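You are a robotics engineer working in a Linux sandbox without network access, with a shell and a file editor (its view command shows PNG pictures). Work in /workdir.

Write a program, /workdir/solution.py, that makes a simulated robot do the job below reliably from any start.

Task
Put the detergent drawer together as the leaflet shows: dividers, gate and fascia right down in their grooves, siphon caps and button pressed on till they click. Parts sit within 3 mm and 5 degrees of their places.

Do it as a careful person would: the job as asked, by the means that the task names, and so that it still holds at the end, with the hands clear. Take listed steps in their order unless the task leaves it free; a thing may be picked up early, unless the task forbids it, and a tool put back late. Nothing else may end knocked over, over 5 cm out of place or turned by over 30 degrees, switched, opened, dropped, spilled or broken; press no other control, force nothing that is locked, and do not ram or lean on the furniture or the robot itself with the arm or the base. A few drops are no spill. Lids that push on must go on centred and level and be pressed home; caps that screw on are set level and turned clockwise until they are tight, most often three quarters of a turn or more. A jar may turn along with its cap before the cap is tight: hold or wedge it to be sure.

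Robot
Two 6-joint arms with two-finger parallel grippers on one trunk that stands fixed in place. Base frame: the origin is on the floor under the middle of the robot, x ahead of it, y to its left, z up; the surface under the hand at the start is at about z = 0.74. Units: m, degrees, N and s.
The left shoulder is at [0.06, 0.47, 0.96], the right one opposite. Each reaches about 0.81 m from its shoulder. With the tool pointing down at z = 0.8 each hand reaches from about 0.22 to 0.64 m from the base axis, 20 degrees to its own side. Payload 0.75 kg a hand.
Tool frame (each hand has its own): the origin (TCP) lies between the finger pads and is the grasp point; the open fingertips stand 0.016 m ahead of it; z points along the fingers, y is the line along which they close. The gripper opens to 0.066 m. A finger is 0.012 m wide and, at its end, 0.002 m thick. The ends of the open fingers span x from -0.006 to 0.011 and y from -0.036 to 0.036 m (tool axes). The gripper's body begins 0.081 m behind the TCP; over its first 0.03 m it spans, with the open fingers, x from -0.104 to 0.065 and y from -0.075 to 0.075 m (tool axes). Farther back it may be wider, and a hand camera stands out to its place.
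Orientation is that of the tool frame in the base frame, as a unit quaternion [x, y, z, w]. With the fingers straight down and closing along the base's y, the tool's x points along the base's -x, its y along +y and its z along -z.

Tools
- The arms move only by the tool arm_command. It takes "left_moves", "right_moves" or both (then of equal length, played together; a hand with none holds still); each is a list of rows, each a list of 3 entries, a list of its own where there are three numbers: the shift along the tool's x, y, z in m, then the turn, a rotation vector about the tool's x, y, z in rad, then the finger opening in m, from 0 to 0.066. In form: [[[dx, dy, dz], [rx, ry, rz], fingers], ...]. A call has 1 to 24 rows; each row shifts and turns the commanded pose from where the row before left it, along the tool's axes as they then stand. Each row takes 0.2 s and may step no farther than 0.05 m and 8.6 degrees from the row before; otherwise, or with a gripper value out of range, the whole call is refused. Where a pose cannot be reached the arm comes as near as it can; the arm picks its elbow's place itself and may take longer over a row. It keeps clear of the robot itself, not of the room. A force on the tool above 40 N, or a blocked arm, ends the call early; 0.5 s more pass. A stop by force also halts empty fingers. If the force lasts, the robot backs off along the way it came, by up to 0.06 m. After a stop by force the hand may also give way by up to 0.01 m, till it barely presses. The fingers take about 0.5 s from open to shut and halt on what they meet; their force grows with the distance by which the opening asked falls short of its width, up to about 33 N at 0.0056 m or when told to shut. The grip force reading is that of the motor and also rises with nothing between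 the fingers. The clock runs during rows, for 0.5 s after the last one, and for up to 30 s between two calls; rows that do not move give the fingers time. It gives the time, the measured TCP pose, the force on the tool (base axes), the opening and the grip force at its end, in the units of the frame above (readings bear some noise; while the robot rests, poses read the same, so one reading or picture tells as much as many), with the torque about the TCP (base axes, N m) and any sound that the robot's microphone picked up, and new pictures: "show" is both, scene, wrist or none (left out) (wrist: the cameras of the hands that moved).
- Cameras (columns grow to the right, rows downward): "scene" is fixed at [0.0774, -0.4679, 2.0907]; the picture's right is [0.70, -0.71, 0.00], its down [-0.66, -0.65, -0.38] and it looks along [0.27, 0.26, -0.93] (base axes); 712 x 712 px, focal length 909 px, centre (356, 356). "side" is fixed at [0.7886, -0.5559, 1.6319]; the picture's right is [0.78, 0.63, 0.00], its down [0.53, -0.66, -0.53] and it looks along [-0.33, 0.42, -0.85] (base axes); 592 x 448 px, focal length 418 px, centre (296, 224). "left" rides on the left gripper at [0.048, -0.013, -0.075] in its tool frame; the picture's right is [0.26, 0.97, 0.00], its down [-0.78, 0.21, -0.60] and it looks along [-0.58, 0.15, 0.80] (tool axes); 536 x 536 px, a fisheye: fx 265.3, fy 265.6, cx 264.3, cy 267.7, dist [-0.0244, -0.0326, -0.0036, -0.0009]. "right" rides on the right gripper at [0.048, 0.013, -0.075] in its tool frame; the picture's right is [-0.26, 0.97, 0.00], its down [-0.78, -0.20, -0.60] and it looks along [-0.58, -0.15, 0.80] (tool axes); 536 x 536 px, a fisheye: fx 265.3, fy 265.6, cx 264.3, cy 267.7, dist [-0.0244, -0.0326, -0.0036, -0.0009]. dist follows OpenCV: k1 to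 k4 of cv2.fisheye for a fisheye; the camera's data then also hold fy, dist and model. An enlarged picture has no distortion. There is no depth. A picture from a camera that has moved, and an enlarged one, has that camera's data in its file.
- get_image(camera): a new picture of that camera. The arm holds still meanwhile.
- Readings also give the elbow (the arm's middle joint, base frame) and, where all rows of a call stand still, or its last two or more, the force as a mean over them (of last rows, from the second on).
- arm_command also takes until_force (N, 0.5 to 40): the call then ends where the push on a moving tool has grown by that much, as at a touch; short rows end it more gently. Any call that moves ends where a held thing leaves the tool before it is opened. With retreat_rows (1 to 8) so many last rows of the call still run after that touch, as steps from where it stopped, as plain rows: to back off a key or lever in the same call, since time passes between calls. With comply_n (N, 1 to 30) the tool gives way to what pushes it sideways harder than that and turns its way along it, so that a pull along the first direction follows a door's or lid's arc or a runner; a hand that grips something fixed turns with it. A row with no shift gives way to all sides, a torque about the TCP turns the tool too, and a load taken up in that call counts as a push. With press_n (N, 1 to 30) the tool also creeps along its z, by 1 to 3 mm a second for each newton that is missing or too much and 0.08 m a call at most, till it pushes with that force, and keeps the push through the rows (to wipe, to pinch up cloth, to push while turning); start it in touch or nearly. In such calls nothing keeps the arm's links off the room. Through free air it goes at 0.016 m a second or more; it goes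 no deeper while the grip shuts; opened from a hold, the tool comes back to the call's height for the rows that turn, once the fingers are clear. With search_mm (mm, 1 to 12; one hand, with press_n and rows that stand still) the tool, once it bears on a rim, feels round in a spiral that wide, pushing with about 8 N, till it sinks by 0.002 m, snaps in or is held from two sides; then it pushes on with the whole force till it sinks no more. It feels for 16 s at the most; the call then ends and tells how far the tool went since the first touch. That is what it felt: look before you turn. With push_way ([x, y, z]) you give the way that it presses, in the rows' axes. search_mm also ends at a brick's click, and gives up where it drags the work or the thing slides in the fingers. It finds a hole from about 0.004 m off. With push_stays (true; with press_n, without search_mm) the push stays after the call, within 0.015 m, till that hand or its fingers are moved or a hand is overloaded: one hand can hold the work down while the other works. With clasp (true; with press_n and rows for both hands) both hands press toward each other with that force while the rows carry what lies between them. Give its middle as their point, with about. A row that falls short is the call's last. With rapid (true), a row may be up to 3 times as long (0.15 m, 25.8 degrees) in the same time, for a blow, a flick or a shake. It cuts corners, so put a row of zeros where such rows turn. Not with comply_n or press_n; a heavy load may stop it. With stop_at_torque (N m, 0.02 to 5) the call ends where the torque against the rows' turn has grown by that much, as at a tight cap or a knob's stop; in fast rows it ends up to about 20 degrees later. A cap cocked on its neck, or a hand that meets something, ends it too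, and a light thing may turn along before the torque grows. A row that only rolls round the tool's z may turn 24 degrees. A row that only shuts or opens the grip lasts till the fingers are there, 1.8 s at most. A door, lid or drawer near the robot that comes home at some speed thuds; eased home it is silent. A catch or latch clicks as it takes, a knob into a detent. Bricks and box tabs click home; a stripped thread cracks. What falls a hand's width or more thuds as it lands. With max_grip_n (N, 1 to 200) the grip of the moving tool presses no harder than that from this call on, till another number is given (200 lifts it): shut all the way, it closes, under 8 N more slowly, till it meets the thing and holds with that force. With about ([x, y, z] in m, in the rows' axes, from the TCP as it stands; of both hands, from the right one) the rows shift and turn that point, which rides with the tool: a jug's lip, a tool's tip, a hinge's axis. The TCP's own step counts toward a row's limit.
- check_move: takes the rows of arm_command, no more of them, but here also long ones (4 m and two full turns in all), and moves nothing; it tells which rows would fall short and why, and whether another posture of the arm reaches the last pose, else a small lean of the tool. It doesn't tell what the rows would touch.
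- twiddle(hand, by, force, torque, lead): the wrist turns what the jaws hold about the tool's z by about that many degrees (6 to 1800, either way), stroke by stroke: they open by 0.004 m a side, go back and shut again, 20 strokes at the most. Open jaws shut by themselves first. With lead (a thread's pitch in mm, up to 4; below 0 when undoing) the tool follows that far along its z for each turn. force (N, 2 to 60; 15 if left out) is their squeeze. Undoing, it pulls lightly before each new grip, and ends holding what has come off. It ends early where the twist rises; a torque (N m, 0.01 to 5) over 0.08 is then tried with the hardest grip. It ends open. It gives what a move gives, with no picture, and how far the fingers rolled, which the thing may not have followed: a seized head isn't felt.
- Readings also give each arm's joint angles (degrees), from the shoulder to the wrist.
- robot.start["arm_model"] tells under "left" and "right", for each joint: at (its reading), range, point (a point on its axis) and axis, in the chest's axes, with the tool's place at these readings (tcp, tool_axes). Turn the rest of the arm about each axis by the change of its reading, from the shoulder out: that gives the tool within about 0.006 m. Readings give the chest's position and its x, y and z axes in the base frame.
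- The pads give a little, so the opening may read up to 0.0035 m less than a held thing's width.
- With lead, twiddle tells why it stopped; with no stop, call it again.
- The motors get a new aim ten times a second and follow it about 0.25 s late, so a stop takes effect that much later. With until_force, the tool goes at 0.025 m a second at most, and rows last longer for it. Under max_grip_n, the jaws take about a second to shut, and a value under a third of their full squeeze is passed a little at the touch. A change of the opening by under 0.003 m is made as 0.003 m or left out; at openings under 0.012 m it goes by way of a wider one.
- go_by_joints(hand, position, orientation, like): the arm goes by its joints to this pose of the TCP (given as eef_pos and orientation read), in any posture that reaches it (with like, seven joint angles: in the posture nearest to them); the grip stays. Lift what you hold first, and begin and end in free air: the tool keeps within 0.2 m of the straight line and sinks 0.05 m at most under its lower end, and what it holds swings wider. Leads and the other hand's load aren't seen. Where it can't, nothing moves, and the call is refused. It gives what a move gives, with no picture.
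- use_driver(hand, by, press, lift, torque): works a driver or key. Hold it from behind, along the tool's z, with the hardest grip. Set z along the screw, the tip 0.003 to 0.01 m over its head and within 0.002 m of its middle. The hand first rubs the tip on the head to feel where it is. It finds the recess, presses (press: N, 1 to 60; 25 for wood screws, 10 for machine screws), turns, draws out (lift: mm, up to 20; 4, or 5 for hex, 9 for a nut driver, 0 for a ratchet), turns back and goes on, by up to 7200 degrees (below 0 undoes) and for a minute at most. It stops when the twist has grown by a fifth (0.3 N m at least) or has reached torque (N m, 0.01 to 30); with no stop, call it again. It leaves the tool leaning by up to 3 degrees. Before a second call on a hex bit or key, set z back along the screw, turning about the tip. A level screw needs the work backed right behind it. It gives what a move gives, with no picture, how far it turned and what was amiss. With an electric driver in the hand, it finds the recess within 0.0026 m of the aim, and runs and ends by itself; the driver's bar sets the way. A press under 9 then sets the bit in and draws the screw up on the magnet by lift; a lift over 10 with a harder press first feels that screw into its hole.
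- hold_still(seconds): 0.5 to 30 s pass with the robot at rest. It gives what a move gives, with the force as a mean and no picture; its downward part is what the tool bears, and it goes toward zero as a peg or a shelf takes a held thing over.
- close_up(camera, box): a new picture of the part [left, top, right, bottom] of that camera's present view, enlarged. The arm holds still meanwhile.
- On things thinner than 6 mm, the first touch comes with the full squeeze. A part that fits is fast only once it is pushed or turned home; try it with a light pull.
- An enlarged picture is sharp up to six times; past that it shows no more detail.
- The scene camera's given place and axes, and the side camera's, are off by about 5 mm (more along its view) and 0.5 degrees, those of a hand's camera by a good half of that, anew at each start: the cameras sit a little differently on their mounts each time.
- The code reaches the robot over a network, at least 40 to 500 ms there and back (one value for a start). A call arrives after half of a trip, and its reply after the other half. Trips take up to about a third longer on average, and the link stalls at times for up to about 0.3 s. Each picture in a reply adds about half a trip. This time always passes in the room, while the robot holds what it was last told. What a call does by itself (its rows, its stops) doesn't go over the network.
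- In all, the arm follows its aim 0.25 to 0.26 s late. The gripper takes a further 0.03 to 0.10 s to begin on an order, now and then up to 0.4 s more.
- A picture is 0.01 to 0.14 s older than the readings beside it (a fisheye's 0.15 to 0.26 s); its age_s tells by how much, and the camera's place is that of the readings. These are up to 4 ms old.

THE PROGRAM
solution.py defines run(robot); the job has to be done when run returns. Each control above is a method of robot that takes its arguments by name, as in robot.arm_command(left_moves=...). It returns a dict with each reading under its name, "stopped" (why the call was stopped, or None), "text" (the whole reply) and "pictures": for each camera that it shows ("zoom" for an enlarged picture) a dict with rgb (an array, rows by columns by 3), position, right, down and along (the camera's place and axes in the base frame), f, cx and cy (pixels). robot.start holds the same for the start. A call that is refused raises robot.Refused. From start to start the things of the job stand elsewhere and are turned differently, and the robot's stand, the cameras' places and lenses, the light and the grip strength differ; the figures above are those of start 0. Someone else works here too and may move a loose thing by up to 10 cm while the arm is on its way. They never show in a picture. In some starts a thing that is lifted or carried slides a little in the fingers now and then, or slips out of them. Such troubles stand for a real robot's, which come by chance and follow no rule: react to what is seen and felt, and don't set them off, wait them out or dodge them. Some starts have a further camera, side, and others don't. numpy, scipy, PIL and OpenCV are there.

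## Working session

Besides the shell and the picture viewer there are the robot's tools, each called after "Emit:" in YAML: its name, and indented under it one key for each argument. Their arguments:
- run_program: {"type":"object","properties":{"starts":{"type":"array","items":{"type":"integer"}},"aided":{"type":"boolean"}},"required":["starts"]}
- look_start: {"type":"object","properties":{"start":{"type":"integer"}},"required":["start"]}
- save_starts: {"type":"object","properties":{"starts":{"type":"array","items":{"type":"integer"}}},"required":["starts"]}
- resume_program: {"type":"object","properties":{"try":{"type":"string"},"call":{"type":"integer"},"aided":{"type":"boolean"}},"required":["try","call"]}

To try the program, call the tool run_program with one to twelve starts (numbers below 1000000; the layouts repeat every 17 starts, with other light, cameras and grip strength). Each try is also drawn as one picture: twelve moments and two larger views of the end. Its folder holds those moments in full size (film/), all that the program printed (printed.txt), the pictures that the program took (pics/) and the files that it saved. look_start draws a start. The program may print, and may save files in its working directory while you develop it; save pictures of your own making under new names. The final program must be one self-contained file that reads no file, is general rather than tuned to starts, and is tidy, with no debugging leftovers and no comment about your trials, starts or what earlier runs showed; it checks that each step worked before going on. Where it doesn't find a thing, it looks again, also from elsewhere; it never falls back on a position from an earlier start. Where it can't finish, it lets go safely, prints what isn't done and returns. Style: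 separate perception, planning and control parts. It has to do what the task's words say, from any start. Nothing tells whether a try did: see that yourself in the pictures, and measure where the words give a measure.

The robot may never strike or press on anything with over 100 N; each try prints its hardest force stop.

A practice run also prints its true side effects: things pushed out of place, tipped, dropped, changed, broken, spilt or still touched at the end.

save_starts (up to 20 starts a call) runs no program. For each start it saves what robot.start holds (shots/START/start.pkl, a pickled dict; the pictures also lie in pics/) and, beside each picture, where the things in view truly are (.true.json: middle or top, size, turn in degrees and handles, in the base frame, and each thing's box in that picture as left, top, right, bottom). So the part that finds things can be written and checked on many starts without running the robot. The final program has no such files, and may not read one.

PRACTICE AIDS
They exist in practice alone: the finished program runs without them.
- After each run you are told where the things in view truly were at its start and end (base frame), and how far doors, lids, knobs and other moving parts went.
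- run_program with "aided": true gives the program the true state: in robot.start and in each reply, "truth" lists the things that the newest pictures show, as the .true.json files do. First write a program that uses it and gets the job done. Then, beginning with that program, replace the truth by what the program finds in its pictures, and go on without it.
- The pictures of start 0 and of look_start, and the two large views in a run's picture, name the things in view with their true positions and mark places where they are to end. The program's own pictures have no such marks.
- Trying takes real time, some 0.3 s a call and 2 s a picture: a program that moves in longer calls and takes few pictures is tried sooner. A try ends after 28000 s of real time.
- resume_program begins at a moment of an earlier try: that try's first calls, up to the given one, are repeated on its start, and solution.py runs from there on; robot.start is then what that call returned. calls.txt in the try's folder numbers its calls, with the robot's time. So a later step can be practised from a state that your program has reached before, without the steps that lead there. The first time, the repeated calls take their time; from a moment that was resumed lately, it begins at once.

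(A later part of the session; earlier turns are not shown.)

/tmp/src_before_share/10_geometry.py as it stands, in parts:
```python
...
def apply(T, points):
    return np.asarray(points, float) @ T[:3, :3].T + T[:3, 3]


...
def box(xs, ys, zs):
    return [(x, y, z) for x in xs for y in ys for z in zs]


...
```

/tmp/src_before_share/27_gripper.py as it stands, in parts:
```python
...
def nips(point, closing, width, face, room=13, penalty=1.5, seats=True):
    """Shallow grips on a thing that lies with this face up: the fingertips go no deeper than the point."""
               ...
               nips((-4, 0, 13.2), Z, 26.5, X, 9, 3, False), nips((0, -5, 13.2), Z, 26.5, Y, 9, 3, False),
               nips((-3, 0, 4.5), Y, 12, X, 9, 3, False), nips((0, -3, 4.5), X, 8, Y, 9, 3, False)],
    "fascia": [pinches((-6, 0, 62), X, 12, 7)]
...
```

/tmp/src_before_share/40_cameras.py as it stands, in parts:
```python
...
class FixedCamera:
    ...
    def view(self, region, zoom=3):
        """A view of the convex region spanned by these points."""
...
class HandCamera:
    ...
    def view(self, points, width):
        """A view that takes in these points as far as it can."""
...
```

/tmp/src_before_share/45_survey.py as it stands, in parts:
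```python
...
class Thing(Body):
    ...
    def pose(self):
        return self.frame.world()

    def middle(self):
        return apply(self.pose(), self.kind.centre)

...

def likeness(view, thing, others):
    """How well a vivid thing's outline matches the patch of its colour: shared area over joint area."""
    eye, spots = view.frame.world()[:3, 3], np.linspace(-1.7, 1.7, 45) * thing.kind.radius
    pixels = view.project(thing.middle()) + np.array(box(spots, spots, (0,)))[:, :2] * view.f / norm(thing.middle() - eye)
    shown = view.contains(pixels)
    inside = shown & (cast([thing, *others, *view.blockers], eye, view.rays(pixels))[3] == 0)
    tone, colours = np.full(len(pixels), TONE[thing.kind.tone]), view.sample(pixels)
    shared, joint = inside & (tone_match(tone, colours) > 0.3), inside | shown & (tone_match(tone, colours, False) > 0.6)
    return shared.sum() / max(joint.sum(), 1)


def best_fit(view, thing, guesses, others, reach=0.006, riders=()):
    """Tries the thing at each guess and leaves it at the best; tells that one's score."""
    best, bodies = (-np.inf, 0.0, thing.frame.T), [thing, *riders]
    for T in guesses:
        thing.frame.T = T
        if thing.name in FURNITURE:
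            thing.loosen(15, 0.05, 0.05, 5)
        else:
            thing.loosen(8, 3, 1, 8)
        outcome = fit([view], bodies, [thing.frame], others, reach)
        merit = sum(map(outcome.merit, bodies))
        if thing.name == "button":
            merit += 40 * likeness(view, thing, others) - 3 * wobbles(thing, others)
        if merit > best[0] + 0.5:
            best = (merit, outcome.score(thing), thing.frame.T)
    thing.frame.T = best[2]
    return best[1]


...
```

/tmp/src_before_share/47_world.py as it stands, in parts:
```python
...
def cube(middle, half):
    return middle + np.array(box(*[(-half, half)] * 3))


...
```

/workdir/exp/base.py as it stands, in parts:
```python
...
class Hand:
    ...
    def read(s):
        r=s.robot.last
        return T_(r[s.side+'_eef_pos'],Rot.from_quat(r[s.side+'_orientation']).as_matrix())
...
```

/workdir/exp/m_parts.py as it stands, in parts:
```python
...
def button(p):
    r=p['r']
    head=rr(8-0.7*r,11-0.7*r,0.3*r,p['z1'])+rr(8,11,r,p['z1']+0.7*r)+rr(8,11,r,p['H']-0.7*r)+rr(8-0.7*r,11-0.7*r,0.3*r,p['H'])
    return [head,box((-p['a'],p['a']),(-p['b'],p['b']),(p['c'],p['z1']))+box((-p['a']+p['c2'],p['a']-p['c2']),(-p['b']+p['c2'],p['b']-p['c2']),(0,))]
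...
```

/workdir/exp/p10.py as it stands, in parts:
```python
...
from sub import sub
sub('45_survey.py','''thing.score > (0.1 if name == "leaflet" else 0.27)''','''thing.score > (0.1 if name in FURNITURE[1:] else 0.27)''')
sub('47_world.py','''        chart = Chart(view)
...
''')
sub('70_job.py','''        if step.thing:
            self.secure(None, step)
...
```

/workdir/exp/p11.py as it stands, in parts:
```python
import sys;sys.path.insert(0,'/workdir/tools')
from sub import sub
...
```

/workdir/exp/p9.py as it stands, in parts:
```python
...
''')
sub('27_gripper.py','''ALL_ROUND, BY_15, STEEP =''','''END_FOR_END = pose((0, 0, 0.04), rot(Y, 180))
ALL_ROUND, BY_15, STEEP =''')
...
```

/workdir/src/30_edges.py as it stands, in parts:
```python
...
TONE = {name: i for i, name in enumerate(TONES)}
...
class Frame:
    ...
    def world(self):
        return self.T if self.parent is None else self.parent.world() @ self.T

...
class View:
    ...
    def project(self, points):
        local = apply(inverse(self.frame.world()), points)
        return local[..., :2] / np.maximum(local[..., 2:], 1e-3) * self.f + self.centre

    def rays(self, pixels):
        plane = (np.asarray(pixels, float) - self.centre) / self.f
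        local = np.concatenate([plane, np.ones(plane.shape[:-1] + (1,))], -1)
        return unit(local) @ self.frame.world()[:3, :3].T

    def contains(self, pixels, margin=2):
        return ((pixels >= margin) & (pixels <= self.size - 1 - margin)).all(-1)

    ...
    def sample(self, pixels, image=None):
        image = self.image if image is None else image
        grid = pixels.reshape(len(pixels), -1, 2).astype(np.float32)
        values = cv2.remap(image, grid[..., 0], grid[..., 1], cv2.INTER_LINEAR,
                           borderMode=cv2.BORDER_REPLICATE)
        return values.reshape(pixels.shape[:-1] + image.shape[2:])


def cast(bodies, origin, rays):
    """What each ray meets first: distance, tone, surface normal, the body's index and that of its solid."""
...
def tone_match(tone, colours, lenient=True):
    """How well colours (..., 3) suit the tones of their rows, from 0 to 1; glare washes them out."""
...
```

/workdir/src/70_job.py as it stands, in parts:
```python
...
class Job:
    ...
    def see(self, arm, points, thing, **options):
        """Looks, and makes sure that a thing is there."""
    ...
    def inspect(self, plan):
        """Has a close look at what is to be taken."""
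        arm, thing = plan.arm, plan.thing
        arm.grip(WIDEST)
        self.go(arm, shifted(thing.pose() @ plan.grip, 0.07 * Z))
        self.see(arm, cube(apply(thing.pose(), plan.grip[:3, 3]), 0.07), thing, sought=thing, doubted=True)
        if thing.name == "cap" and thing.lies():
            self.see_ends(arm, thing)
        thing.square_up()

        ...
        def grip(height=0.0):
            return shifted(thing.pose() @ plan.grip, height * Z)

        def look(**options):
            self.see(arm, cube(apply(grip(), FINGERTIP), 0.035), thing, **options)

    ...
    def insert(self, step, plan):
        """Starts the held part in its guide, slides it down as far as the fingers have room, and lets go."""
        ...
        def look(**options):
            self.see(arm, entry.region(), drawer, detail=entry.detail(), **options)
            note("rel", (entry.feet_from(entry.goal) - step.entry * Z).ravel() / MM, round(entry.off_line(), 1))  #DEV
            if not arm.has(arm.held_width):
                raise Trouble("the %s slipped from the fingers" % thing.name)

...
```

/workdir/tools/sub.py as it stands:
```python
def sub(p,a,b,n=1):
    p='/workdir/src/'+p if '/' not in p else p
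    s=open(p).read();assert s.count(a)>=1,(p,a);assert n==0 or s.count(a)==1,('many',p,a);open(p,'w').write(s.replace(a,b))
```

View /workdir/view/a.png

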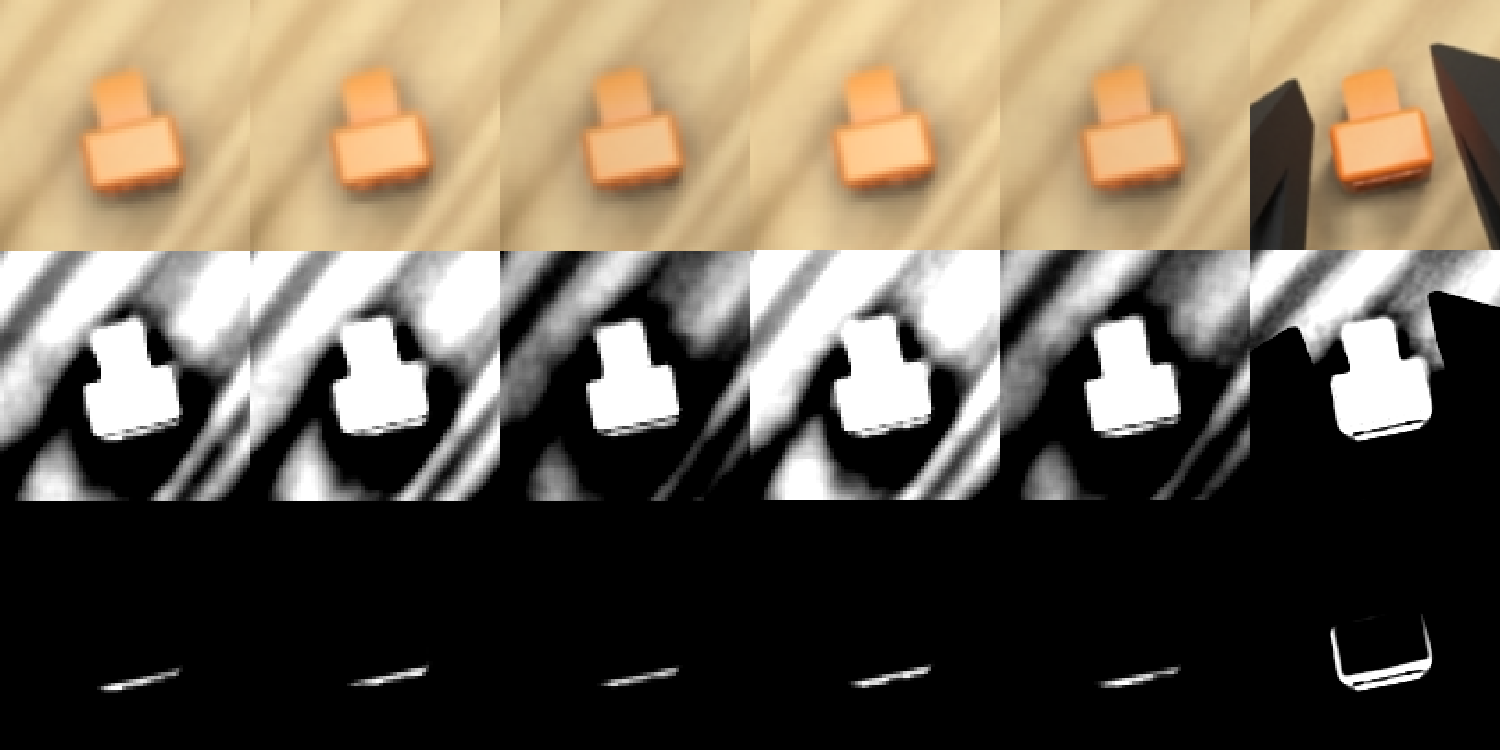

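```bash
cd /workdir; cat > /tmp/p19.py <<'E'
import sys;sys.path.insert(0,'/workdir/tools')
from sub import sub
f='45_survey.py'
s=open('/workdir/src/'+f).read();a=s.index('def likeness');b=s.index('def best_fit')
new='''def likeness(view, button, others):
    """How well the button's outline matches the orange patch: shared area over joint area.

    Under glare the patch is only a little redder than a board.
    """
    eye, spots = view.frame.world()[:3, 3], np.linspace(-1.7, 1.7, 45) * button.kind.radius
    pixels = view.project(button.middle()) + np.array(box(spots, spots, (0,)))[:, :2] * view.f / norm(button.middle() - eye)
    pixels = pixels[view.contains(pixels)]
    if not len(pixels):
        return 0.0
    _, tones, _, owner, _ = cast([button, *others, *view.blockers], eye, view.rays(pixels))
    colours, orange = view.sample(pixels), np.full(len(pixels), TONE["orange"])
    redness, on_board = colours[:, 0] / (colours[:, 1] + 1), tones == TONE["wood"]
    redder = redness > 1.045 * (np.median(redness[on_board]) if on_board.sum() > 50 else 1)
    patch = redder & (tone_match(orange, colours) > 0.4)
    return (patch & (owner == 0)).sum() / max((patch | (owner == 0)).sum(), 1)


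'''
open('/workdir/src/'+f,'w').write(s[:a]+new+s[b:])
sub('27_gripper.py','''nips((-3, 0, 4.5), Y, 12, X, 9, 3, False), nips((0, -3, 4.5), X, 8, Y, 9, 3, False)''','''nips((-3, 0, 2.5), Y, 12, X, 9, 3, False), nips((0, -3, 2.5), X, 8, Y, 9, 3, False)''')
sub('70_job.py','''        self.see(arm, cube(apply(thing.pose(), plan.grip[:3, 3]), 0.07), thing, sought=thing, doubted=True)
''','''        region = cube(apply(thing.pose(), plan.grip[:3, 3]), 0.07)
        if thing.name in ("cap", "button"):
            self.world.look(arm, region, sought=thing)
            region = cube(thing.middle(), 0.035)
        self.see(arm, region, thing, sought=thing, doubted=True)
''')
E
python3 /tmp/p19.py; sed -i '/^    c=v.project/,$d' exp/bt.py; python3 exp/bt.py 038_start81 127 118 119 121 122 124 125; python3 exp/bt.py 037_start52 141 135 136 137 138 139 140;  python3 exp/bt.py 038_start74 119 118 119 121 122; sed -n '/^def nips/,/return grips/p' src/27_gripper.py >/dev/null
```

```text
118 merit -2.6 amount 11 like 0.43 [ 37.14 153.35] px mm 0.84
118 merit 2.4 amount 11 like 0.8 [1.   3.69] px mm 0.86
   best [172.914, 0.037]
119 merit 2.3 amount 12 like 0.79 [ 3.61 99.72] px mm 0.85
119 merit 3.3 amount 11 like 0.82 [0.9  3.24] px mm 0.87
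   best [2.601, 0.001]
121 merit -1.1 amount 12 like 0.49 [ 37.48 172.89] px mm 0.85
121 merit 1.7 amount 11 like 0.82 [0.73 3.43] px mm 0.87
   best [175.365, 0.037]
122 merit 0.4 amount 10 like 0.49 [ 23.78 178.43] px mm 0.82
122 merit 2.6 amount 11 like 0.82 [0.83 3.58] px mm 0.84
   best [113.522, 0.026]
124 merit 2.9 amount 12 like 0.88 [  3.94 101.15] px mm 0.81
124 merit 1.6 amount 11 like 0.82 [0.71 3.45] px mm 0.83
   best [78.953, 0.004]
125 merit 8.3 amount 23 like 0.93 [0.52 1.46] px mm 0.44
125 merit 8.0 amount 23 like 0.91 [0.14 0.29] px mm 0.43
   best [1.457, 0.001]
135 merit 0.0 amount 12 like 0.35 [1.85 5.73] px mm 0.78
135 merit 0.3 amount 12 like 0.34 [1.97 4.75] px mm 0.78
   best [5.727, 0.002]
136 merit 1.1 amount 31 like 0.15 [0.58 6.66] px mm 0.36
136 merit 2.2 amount 34 like 0.14 [0.88 0.62] px mm 0.36
   best [0.756, 0.001]
137 merit 0.2 amount 12 like 0.41 [2.16 5.29] px mm 0.82
137 merit 1.2 amount 11 like 0.47 [1.3  5.61] px mm 0.82
   best [5.295, 0.002]
138 merit -0.3 amount 11 like 0.44 [1.46 5.43] px mm 0.84
138 merit 0.1 amount 11 like 0.46 [1.26 4.13] px mm 0.84
   best [3.069, 0.001]
139 merit 5.6 amount 32 like 0.74 [0.53 3.59] px mm 0.36
139 merit 5.5 amount 32 like 0.75 [0.47 3.46] px mm 0.36
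   best [3.586, 0.001]
140 merit 8.6 amount 20 like 0.89 [1.1  2.94] px mm 0.67
140 merit 8.5 amount 18 like 0.88 [0.9  1.77] px mm 0.67
   best [2.938, 0.001]
118 merit 8.6 amount 18 like 0.9 [0.73 2.81] px mm 0.66
118 merit 9.7 amount 18 like 0.9 [0.54 1.06] px mm 0.66
   best [2.812, 0.001]
119 merit 13.1 amount 30 like 0.88 [0.28 0.28] px mm 0.42
119 merit 13.1 amount 30 like 0.88 [0.28 0.28] px mm 0.42
   best [0.28, 0.0]
121 merit 7.3 amount 16 like 0.9 [1.65 2.94] px mm 0.75
121 merit 5.4 amount 13 like 0.92 [1.03 2.32] px mm 0.74
   best [2.939, 0.002]
122 merit 15.0 amount 34 like 0.92 [1.69 2.28] px mm 0.37
122 merit 16.2 amount 35 like 0.92 [1.78 1.63] px mm 0.37
   best [2.269, 0.002]
```

```bash
cd /workdir && ls && ls src exp tools && wc -l src/* && ls runs | tail -30 && cat tools/mk.sh && cat exp/e21.py
```

```text
exp
pics
runs
shots
solution.py
src
start0
tools
view
exp:
armerr.py
base.py
bd.py
bd2.py
bias.py
blk.py
bloom.py
body.pkl
body.py
body2.py
bt.py
btn.py
btn2.py
capend.py
cast.py
charts.py
charts2.py
chk.py
chk2.py
cmd0.py
cmd1.py
cmd2.py
cmd3.py
cmpfit.py
col.py
colb.py
cross.py
dbg.py
dbg1.py
dbg2.py
drawer.pkl
drawer2.pkl
dry.py
dry2.py
dry_a.txt
dry_b.txt
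e1.py
e10.py
e11.py
e12.py
e13.py
e14.py
e15.py
e16.py
e17.py
e18.py
e19.py
e2.py
e20.py
e21.py
e3.py
e4.py
e5.py
e6.py
e7.py
e8.py
e9.py
ends.py
entries.py
flip.py
fric.py
glare.py
grip.py
ih2.py
inhand.py
kp.py
kp2.py
leaf.py
lp.py
m_cover.py
m_drawer.py
m_drawer2.py
m_drawer3.py
m_finger.py
m_parts.py
m_parts2.py
mc.py
mem.py
o1.txt
o2.txt
p1.py
p10.py
p11.py
p14.py
p2.py
p3.py
p4.py
p5.py
p6.py
p7.py
p8.py
p9.py
pl1.py
plan0.py
plan1.py
plan2.py
q1.py
q2.py
q3.py
q4.py
q5.py
r.py
rect.py
rev.py
rev2.py
same.py
short.py
slide2.py
slides.py
stair.py
stair2.py
stair3.py
stair4.py
stair5.py
surv.py
sv.py
sv2.py
sweep.py
sweep2.py
t1.py
touch.py
wall.py
zl.py
zoom.py

src:
00_head.py
05_dev.py
10_geometry.py
20_kinematics.py
25_shapes.py
27_gripper.py
30_edges.py
35_calibration.py
40_cameras.py
45_survey.py
47_world.py
50_planning.py
55_stations.py
60_arm.py
70_job.py

tools:
calls.py
dev.py
devlog.py
ln.sh
mk.sh
mont.py
n.sh
pano.py
pfit.py
plot.py
rs.sh
seg.sh
sub.py
v.sh
    10 src/00_head.py
    50 src/05_dev.py
   135 src/10_geometry.py
    66 src/20_kinematics.py
   175 src/25_shapes.py
   117 src/27_gripper.py
   402 src/30_edges.py
    64 src/35_calibration.py
   107 src/40_cameras.py
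   388 src/45_survey.py
   249 src/47_world.py
   246 src/50_planning.py
   396 src/55_stations.py
   140 src/60_arm.py
   448 src/70_job.py
  2993 total
035_start13
035_start14
035_start15
035_start16
035_start4
035_start6
036_start34
036_start36
036_start37
036_start39
036_start40
036_start42
036_start49
036_start50
037_start52
037_start55
037_start57
037_start58
037_start60
037_start61
037_start62
037_start67
038_start55
038_start62
038_start67
038_start69
038_start74
038_start80
038_start81
038_start82
#!/bin/bash
# dev build: src + experiment
cd /workdir; for f in src/*.py $1; do cat $f; echo; echo; done > solution.py; python3 -c "import ast;ast.parse(open('solution.py').read())"
def run(robot):
    robot=Log(robot);J=Job(robot);J.run()
```

```bash
cd /workdir && cat src/45_survey.py
```

```text
# ======================================================================================
# Perception: finding the things on the table
# ======================================================================================

class Thing(Body):
    """One of the things of the job, and where it is believed to be."""

    def __init__(self, name, T):
        self.name, self.kind = name, KINDS[name]
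        super().__init__(self.kind.solids, Frame(T))
        self.seated, self.may_seat, self.certainty, self.score = False, True, 0.0, 0.0
        self.grip = self.as_gripped = None

    @property
    def held(self):
        return self.grip is not None

    def between_pads(self, T):
        """A pose in the tool's frame, made square and centred as the shut pads make it."""
        T = turned(T, exp_rot(np.cross(T[:3, :3] @ self.grip[:3, 1], Y)), PADS)
        return shifted(T, -Y * apply(T @ self.grip, PADS)[1])

    def pose(self):
        return self.frame.world()

    def middle(self):
        return apply(self.pose(), self.kind.centre)

    def corners(self):
        return apply(self.pose(), self.kind.corners)

    def attach(self, parent, T):
        self.frame.parent, self.frame.T = parent, T.copy()

    def loosen(self, shift, tilt, lift, turn):
        """Lets fits move it about its middle: mm sideways, degrees of tilt, mm up, degrees round z."""
        self.loosen_about(pose(self.middle()), (shift, shift, lift, tilt, tilt, turn))

    def loosen_about(self, pivot, spread):
        """Lets fits move it, by so many mm and degrees, along and about the axes of a pose."""
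        self.frame.expect(np.ones(6))
        R, arm = pivot[:3, :3].T @ self.pose()[:3, :3], apply(inverse(self.pose()), pivot[:3, 3])
        at_pivot = np.block([[R, R @ np.cross(np.eye(3), arm).T], [np.zeros((3, 3)), R]])
        self.frame.information = at_pivot.T @ np.diag((np.array(spread) * MM_DEG) ** -2.0) @ at_pivot

    def lies(self):
        return self.frame.parent is None and abs(self.pose()[2, 2]) < 0.8

    def square_up(self):
        """A round thing that lies is rolled, in the mind only, till its y is level."""
        if self.kind.turns > 4 and self.lies():
            self.frame.T = self.frame.T @ pose(rotation=rot(Z, heading(self.pose()[2, :2])))


def ground(boards, points):
    """Height of the table, or of a board on it, under each point."""
    height = np.full(len(points), TABLE)
    for board in boards:
        local = apply(inverse(board.pose()), points)
        height[(np.abs(local[:, :2]) < board.solids[0].corners.max(0)[:2]).all(1)] = TABLE + BOARD
    return height


def come_to_rest(kind, T, boards, bias=0.0):
    """T set down on the table and the boards; it tips if its middle, moved by a bias, is over a board's edge."""
    points, middle = apply(T, kind.skin), apply(T, kind.centre) + bias
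    floor = ground(boards, points)
    if floor.min() < floor.max():
        sunk = np.c_[points[:, :2] - middle[:2], floor - points[:, 2]]
        planes = ConvexHull(sunk, qhull_options="QJ").equations
        planes = planes[planes[:, 2] > 0.8]
        if len(planes):
            normal = planes[np.argmin(-planes[:, 3] / planes[:, 2]), :3]
            T = turned(T, exp_rot(np.cross(Z, normal)), middle)
            points = apply(T, kind.skin)
    return shifted(T, Z * (ground(boards, points) - points[:, 2]).max())


class Chart:
    """A view laid flat on the table, with a map of where it shows each tone."""

    LOW, HIGH, CELL = np.array([0.1, -0.75]), np.array([0.95, 0.65]), 0.001
    WOOD = np.float32([1, 0.83, 0.64])

    def __init__(self, view):
        self.eye = view.frame.world()[:3, 3]
        x, y = np.meshgrid(*(np.arange(a, b, self.CELL) for a, b in zip(self.LOW, self.HIGH)), copy=False)
        pixels, self.seen = np.empty(x.shape + (2,), np.float32), np.empty(x.shape, bool)
        for row in range(len(x)):
            points = np.c_[x[row], y[row], np.full_like(x[row], TABLE + BOARD)]
            pixels[row] = view.project(points)
            self.seen[row] = view.contains(pixels[row]) & (apply(inverse(view.frame.world()), points)[:, 2] > 0.02)
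        r, g, b = np.moveaxis(self._balanced(view.sample(pixels) + 6, self.seen & (x > 0.3)), -1, 0)
        warm = self.seen & (b < 0.8 * r) & (g < 0.95 * r) & (b > 0.4 * r)
        wood = self.WOOD[2]
        blue, green = ramp(b / r, 1.2, 1.45), ramp(g / np.maximum(r, b), 1.06, 1.2)
        pale = ramp(b / r / wood, 1.1, 1.25) * (1 - blue) * (1 - green)
        table = self._table(warm & (pale < 0.5), x, y)
        light = np.log(g / np.median(g[table]))
        self.light = light
        maps = {"blue": blue, "green": green, "orange": ramp(r / g, 1.35, 1.65) * ramp(r / b * wood, 1.7, 2.1),
                "white": pale * ramp(light, -0.6, 0.1), "grey": pale * (1 - ramp(light, 0.5, 0.8)),
                "yellow": ramp(g / b * wood, 1.4, 1.7) * ramp(g / r, 0.7, 0.75)}
        for tone, values in maps.items():
            values *= table if tone in ("white", "grey") else self.seen
        self.maps = maps

    def _balanced(self, colours, region):
        """Takes out the camera's colour cast, by the table's colour."""
        shares = colours[region][::20] / colours[region][::20, :1]
        shares = shares[(shares[:, 1] < 1) & (shares[:, 2] < 0.93 * shares[:, 1])]
        return colours * (np.clip(self.WOOD / np.median(shares, 0), 0.78, 1.25) if len(shares) else 1)

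    def _table(self, wooden, x, y):
        """The cells of the table top; notes the line x = edge[0] + edge[1] * y of its near edge."""
        wooden = cv2.morphologyEx(wooden.astype(np.uint8), cv2.MORPH_OPEN, np.ones((15, 15), np.uint8))
        outlines = cv2.findContours(wooden, cv2.RETR_EXTERNAL, cv2.CHAIN_APPROX_SIMPLE)[0]
        self.edge = np.array([self.LOW[0], 0.0])
        if not outlines:
            return self.seen
        outline = max(outlines, key=cv2.contourArea)
        table = cv2.drawContours(np.zeros(wooden.shape, np.uint8), [outline], 0, 1, -1)
        rows = np.flatnonzero(table.any(1))[::10]
        line = stats.siegelslopes(x[rows, table[rows].argmax(1)], y[rows, 0])
        if abs(line.slope) < 0.1:
            self.edge = np.array([line.intercept, line.slope])
        cv2.fillConvexPoly(table, cv2.convexHull(outline), 1)
        return (table > 0) & self.seen & (x > self.edge[0] + self.edge[1] * y + 0.004)

    def cells(self, points):
        """Where points show on the chart, as column and row."""
        share = (TABLE + BOARD - self.eye[2]) / np.minimum(points[:, 2:] - self.eye[2], -0.02)
        return (self.eye[:2] + share * (points[:, :2] - self.eye[:2]) - self.LOW) / self.CELL

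    def point(self, cell, height):
        flat = np.r_[self.LOW + np.asarray(cell) * self.CELL, TABLE + BOARD]
        return self.eye + (flat - self.eye) * (height - self.eye[2]) / (flat[2] - self.eye[2])

    def strike_out(self, body, margin=4, tones=None):
        corners = apply(body.frame.world(), np.concatenate([solid.corners for solid in body.solids]))
        hull = cv2.convexHull(np.round(self.cells(corners)).astype(np.int32))
        for values in map(self.maps.get, tones or self.maps):
            cv2.fillConvexPoly(values, hull, 0.0)
            cv2.polylines(values, [hull], True, 0.0, 2 * margin)

    def blobs(self, tone, least, count=4):
        """The cells of the largest patches of a tone."""
        mask = cv2.morphologyEx((self.maps[tone] > 0.5).astype(np.uint8), cv2.MORPH_CLOSE, np.ones((5, 5), np.uint8))
        _, labels, sizes, _ = cv2.connectedComponentsWithStats(mask)
        order = 1 + np.argsort(-sizes[1:, cv2.CC_STAT_AREA])[:count]
        return [np.argwhere(labels == k)[:, ::-1] for k in order if sizes[k, cv2.CC_STAT_AREA] >= least]

    def cloth(self):
        """A body that surely holds the yellow cloth, if there is one."""
        for cells in self.blobs("yellow", 8000, 1):
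            outline = cv2.approxPolyDP(cv2.convexHull(cells.astype(np.int32)), 4, True)[:, 0]
            rim = [self.point(cell, TABLE + 0.015) for cell in outline]
            middle = np.mean(rim, 0)
            corners = [p + Z * h for p in rim for h in (-0.015, 0.02)] + [(p + middle) / 2 + Z * 0.07 for p in rim]
            return Body([Solid(np.array(corners) / MM, "other")], Frame(np.eye(4)))

    def board_guesses(self, kind, count):
        """Flat poses at which the board's outline runs along a step up in brightness."""
        step = 3
        light = cv2.resize(self.light, None, fx=1 / step, fy=1 / step, interpolation=cv2.INTER_AREA)
        side = int(norm(light.shape))
        a, b = np.round(kind.corners.max(0)[:2] / self.CELL / step).astype(int)
        found = []
        for yaw in np.arange(0, 180, 1.5):
            warp = cv2.getRotationMatrix2D((light.shape[1] / 2, light.shape[0] / 2), yaw, 1)
            warp[:, 2] += (side - np.array(light.shape[::-1])) / 2
            upright = cv2.warpAffine(light, warp, (side, side))
            quality = 0
            for axis, half, length in ((1, a, (1, 2 * b)), (0, b, (2 * a, 1))):
                rise = np.roll(upright, -1, axis) - np.roll(upright, 1, axis)
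                for sense in (1, -1):
                    quality = quality + np.roll(cv2.blur(np.clip(sense * rise / 0.25, -0.3, 1), length), sense * half, axis)
            for _ in range(2):
                _, best, _, at = cv2.minMaxLoc(quality)
                cv2.circle(quality, at, int(a), 0.0, -1)
                cell = cv2.invertAffineTransform(warp) @ np.r_[at, 1] * step + (step - 1) / 2
                found.append((best / 4, flat_pose(*self.point(cell, TABLE + BOARD)[:2], TABLE, yaw)))
        return self._distinct(kind, sorted(found, key=lambda guess: -guess[0]), count)

    def leaflet_guesses(self):
        """Poses that put the leaflet's foot on a side of the largest white patch."""
        found = []
        for cells in self.blobs("white", 20000, 1):
            hull = cv2.approxPolyDP(cv2.convexHull(cells.astype(np.int32)), 6, True)[:, 0]
            hull = np.array([self.point(cell, TABLE) for cell in hull])
            for a, b in zip(hull, np.roll(hull, -1, 0)):
                inward = unit(np.cross(Z, b - a))
                inward *= np.sign(inward @ (hull.mean(0) - a))
                if norm(b - a) > 0.15 and inward[0] > 0.5:
                    for foot in (a + 0.21 * unit(b - a), b - 0.21 * unit(b - a)):
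                        found.append(pose(foot + 0.096 * inward, np.c_[np.cross(inward, Z), inward, Z]))
        return found

    def guesses(self, kind, boards, count):
        """Resting poses whose outline best matches the map of the thing's tone."""
        step = 1 if kind.radius < 0.05 else 2
        values = cv2.resize(self.maps[kind.tone], None, fx=1 / step, fy=1 / step, interpolation=cv2.INTER_AREA)
        half = int(1.25 * kind.radius / self.CELL / step) + 6
        values = cv2.copyMakeBorder(values, 2 * half, 2 * half, 2 * half, 2 * half, cv2.BORDER_CONSTANT)
        found = []
        for cells in self.blobs(kind.tone, 1500 * kind.radius):
            low, high = cells.min(0) // step, cells.max(0) // step + 1
            window = values[low[1] + half:high[1] + 3 * half, low[0] + half:high[0] + 3 * half]
            spot = self.point(cells.mean(0), TABLE + BOARD)
            floor = ground(boards, spot[None])[0]
            for rest in kind.rests:
                span = 360 / (kind.turns if rest[2, 2] > 0.5 else 1)
                for yaw in np.arange(0, span, min(0.25 / kind.radius, 10)):
                    T = kind.resting(rot(Z, yaw) @ rest, *spot[:2], floor)
                    middle = apply(T, kind.centre)
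                    template = self._template(kind, T, self.cells(middle[None])[0], step, half)
                    _, best, _, at = cv2.minMaxLoc(cv2.matchTemplate(window, template, cv2.TM_CCORR))
                    there = self.point((low + at) * step + (step - 1) / 2, middle[2])
                    found.append((best, shifted(T, there - middle)))
        return self._distinct(kind, sorted(found, key=lambda guess: -guess[0]), count)

    def _template(self, kind, T, centre, step, half):
        """Rewards the tone within the thing's outline, most on its top, and none of it around."""
        whole, top = np.zeros((2, 2 * half + 1, 2 * half + 1), np.uint8)
        summit = apply(T, kind.corners)[:, 2].max()
        for solid in kind.solids:
            corners = apply(T, solid.corners)
            for mask, points in ((whole, corners), (top, corners[corners[:, 2] > summit - 0.013])):
                if len(points):
                    cells = (self.cells(points) - centre) / step + half
                    cv2.fillConvexPoly(mask, cv2.convexHull(np.round(cells * 8).astype(np.int32)), 1, shift=3)
        around = cv2.dilate(whole, np.ones((7, 7), np.uint8)) - whole
        return sum(weight * mask / max(mask.sum(), 1)
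                   for weight, mask in ((0.5, whole), (0.5, top), (-1.0, around))).astype(np.float32)

    @staticmethod
    def _distinct(kind, ranked, count):
        kept = []
        for quality, T in ranked:
            if len(kept) == count or quality < max(0.12, 0.6 * ranked[0][0]):
                break
            if all(gap(T, other)[1] > 25 or gap(T, other)[0] > 0.6 * kind.radius for other in kept):
                kept.append(T)
        return kept


def likeness(view, button, others):
    """How well the button's outline matches the orange patch: shared area over joint area.

    Under glare the patch is only a little redder than a board.
    """
    eye, spots = view.frame.world()[:3, 3], np.linspace(-1.7, 1.7, 45) * button.kind.radius
    pixels = view.project(button.middle()) + np.array(box(spots, spots, (0,)))[:, :2] * view.f / norm(button.middle() - eye)
    pixels = pixels[view.contains(pixels)]
    if not len(pixels):
        return 0.0
    _, tones, _, owner, _ = cast([button, *others, *view.blockers], eye, view.rays(pixels))
    colours, orange = view.sample(pixels), np.full(len(pixels), TONE["orange"])
    redness, on_board = colours[:, 0] / (colours[:, 1] + 1), tones == TONE["wood"]
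    redder = redness > 1.045 * (np.median(redness[on_board]) if on_board.sum() > 50 else 1)
    patch = redder & (tone_match(orange, colours) > 0.4)
    return (patch & (owner == 0)).sum() / max((patch | (owner == 0)).sum(), 1)


def best_fit(view, thing, guesses, others, reach=0.006, riders=()):
    """Tries the thing at each guess and leaves it at the best; tells that one's score."""
    best, bodies = (-np.inf, 0.0, thing.frame.T), [thing, *riders]
    for T in guesses:
        thing.frame.T = T
        if thing.name in FURNITURE:
            thing.loosen(15, 0.05, 0.05, 5)
        else:
            thing.loosen(8, 3, 1, 8)
        outcome = fit([view], bodies, [thing.frame], others, reach)
        merit = sum(map(outcome.merit, bodies))
        if thing.name == "button":
            merit += 40 * likeness(view, thing, others) - 3 * wobbles(thing, others)
        if merit > best[0] + 0.5:
            best = (merit, outcome.score(thing), thing.frame.T)
    thing.frame.T = best[2]
    return best[1]


def wobbles(button, others):
    """Whether the button stands on its stem outside the block that can hold it so."""
    blocks = [apply(board.pose(), BLOCK) for board in others if board.name == "siphon board"]
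    return button.pose()[2, 2] > 0.8 and all(norm(block - button.middle()) > 0.015 for block in blocks)


def rivals(thing, boards):
    """Poses of a loose part that look much like its present one: level or tipped, end for end, rolled over."""
    T, middle = thing.pose(), thing.middle()
    pivot = middle if thing.lies() else apply(T, thing.kind.top)
    poses = [T] if thing.certainty > 0.01 else [T, turned(T, rot(Z, 180), pivot)]
    if thing.name == "button":
        poses += [turned(T, rot(Z, yaw) @ rest @ T[:3, :3].T, middle) for rest in thing.kind.rests for yaw in range(0, 360, 24)]
    found = []
    for P, bias in itertools.product(poses, 0.3 * thing.kind.radius * np.array([0 * X, X, -X, Y, -Y])):
        P = come_to_rest(thing.kind, turned(P, level(P), middle), boards, bias)
        found += [P] * all(gap(P @ twin, other)[1] > 8 for other in found for twin in thing.kind.twins)
    return found


def evenness(view, T, height):
    """The darkest of a cap's end face as a share of its brightest; None if the view hides it."""
    scale = view.f / norm(apply(T, Z * height * MM) - view.frame.world()[:3, 3])
    shifts = np.array(box(*[np.linspace(-1.5, 1.5, 13)] * 2, (0,)))[:, None, :2] * MM * scale
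    face = np.array(lathe([(radius, height) for radius in (1.5, 3, 4, 4.6, 5.2, 5.8)])) * MM
    pixels = view.project(apply(T, face)) + shifts
    colours = view.sample(pixels)
    green = (tone_match(np.full(len(colours), TONE["green"]), colours[:, -24:]).mean(1) > 0.75) & view.contains(pixels).all(1)
    dark, bright = np.percentile(colours[..., 1] + 1, (8, 92), axis=1)
    return (dark / bright)[green].max() if green.sum() > 20 else None


def tell_ends(view, cap, outcome):
    """Weighs which end of a loose cap is the open one, if the view shows the face of either."""
    T, eye = cap.pose(), view.frame.world()[:3, 3]
    holed, whole = (0.58, 0.82) if cap.lies() else (0.25, 0.55)
    for height, outward in ((0, -1), (40, 1)):
        sight = eye - apply(T, Z * height * MM)
        facing = outward * unit(sight) @ T[:3, 2]
        weight = ramp(facing, 0.3, 0.5) * ramp(facing * view.f / norm(sight) * MM, 0, 2) ** 2
        outlined = outcome.score(cap, lambda edges: edges.outline * (np.abs(edges.points[:, 2] - height * MM) < 0.002)
                                 * (norm(edges.points[:, :2], axis=1) > 0.006))
        ratio = evenness(view, T, height) if weight > 0.5 * cap.certainty and outlined > 0.3 else None
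        if ratio is not None:
            cap.certainty += outward * (2 * ramp(ratio, holed, whole) - 1) * weight
            note("cap end", height, round(ratio, 2), round(facing, 2), round(outlined, 2), round(weight, 2), round(cap.certainty, 2))  #DEV
    if cap.certainty < 0:
        cap.frame.T, cap.certainty = cap.frame.T @ END_FOR_END, -cap.certainty
        if cap.held:
            cap.grip, cap.as_gripped, cap.may_seat = END_FOR_END @ cap.grip, cap.as_gripped @ END_FOR_END, False
        cap.square_up()


def find(name, view, chart, known):
    """The thing of that name which the view shows beside the known ones, or None."""
    kind, boards = KINDS[name], [t for t in known if t.kind.tone == "wood"]
    if name == "leaflet":
        guesses = chart.leaflet_guesses()
    elif kind.tone == "wood":
        guesses = chart.board_guesses(kind, 3)
    elif name == "drawer":
        guesses = [shifted(T, Z * (TABLE - T[2, 3])) for T in chart.guesses(kind, boards, 4)]
    else:
        guesses = [come_to_rest(kind, T, boards) for T in chart.guesses(kind, boards, 4)]
    if name in ("short divider", "gate"):
        guesses += [board.pose() @ flat_pose(x * MM, y * MM, BOARD, 90) for board in boards
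                    if board.name == "divider board" for x, y in RAILS]
    guesses = [T for T in guesses if all(norm(apply(T, kind.centre) - t.middle()) > 0.3 * kind.radius
                                         for t in known if t.kind.tone != "wood" or kind.tone == "wood")]
    if not guesses:
        return None
    thing = Thing(name, guesses[0])
    best_fit(view, thing, guesses, known, 0.012 if name in FURNITURE else 0.005)
    T, middle = thing.pose(), thing.middle()
    turns = (0, 90, 180, 270) if kind.tone == "wood" else (0,) if name == "leaflet" else (0, 180)
    twins = [turned(T, rot(Z, turn), middle) for turn in turns]
    if name not in FURNITURE:
        twins = [T] + rivals(thing, boards)
    thing.score = best_fit(view, thing, twins, known, 0.012 if kind.tone == "wood" else 0.004)
    note("find", name, round(thing.score, 2))  #DEV
    return thing if thing.score > (0.1 if name in FURNITURE[1:] else 0.27) else None


def find_all(names, view, chart, known):
    """Adds what it finds to the known things; of rivals for a place the clearer one gets it."""
    for _, group in itertools.groupby(names, lambda name: KINDS[name].tone):
        wanted = list(group)
        while wanted:
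            found = [find(name, view, chart, known) for name in dict.fromkeys(wanted)]
            wanted = [name for name in wanted if any(thing and thing.name == name for thing in found)]
            fresh = []
            for thing in sorted(filter(None, found), key=lambda thing: -thing.score):
                if all(norm(thing.middle() - t.middle()) > thing.kind.radius + t.kind.radius for t in fresh):
                    fresh.append(thing)
                    wanted.remove(thing.name)
                    if thing.kind.tone != "wood":
                        chart.strike_out(thing, 15 if thing.name == "leaflet" else 4)
            known += fresh


def level(T):
    """The smallest turn that makes one of T's axes upright."""
    axis = T[:3, np.argmax(np.abs(T[2, :3]))]
    across = np.cross(axis * np.sign(axis[2]), Z)
    return exp_rot(unit(across) * np.arcsin(min(norm(across), 1.0)))
```

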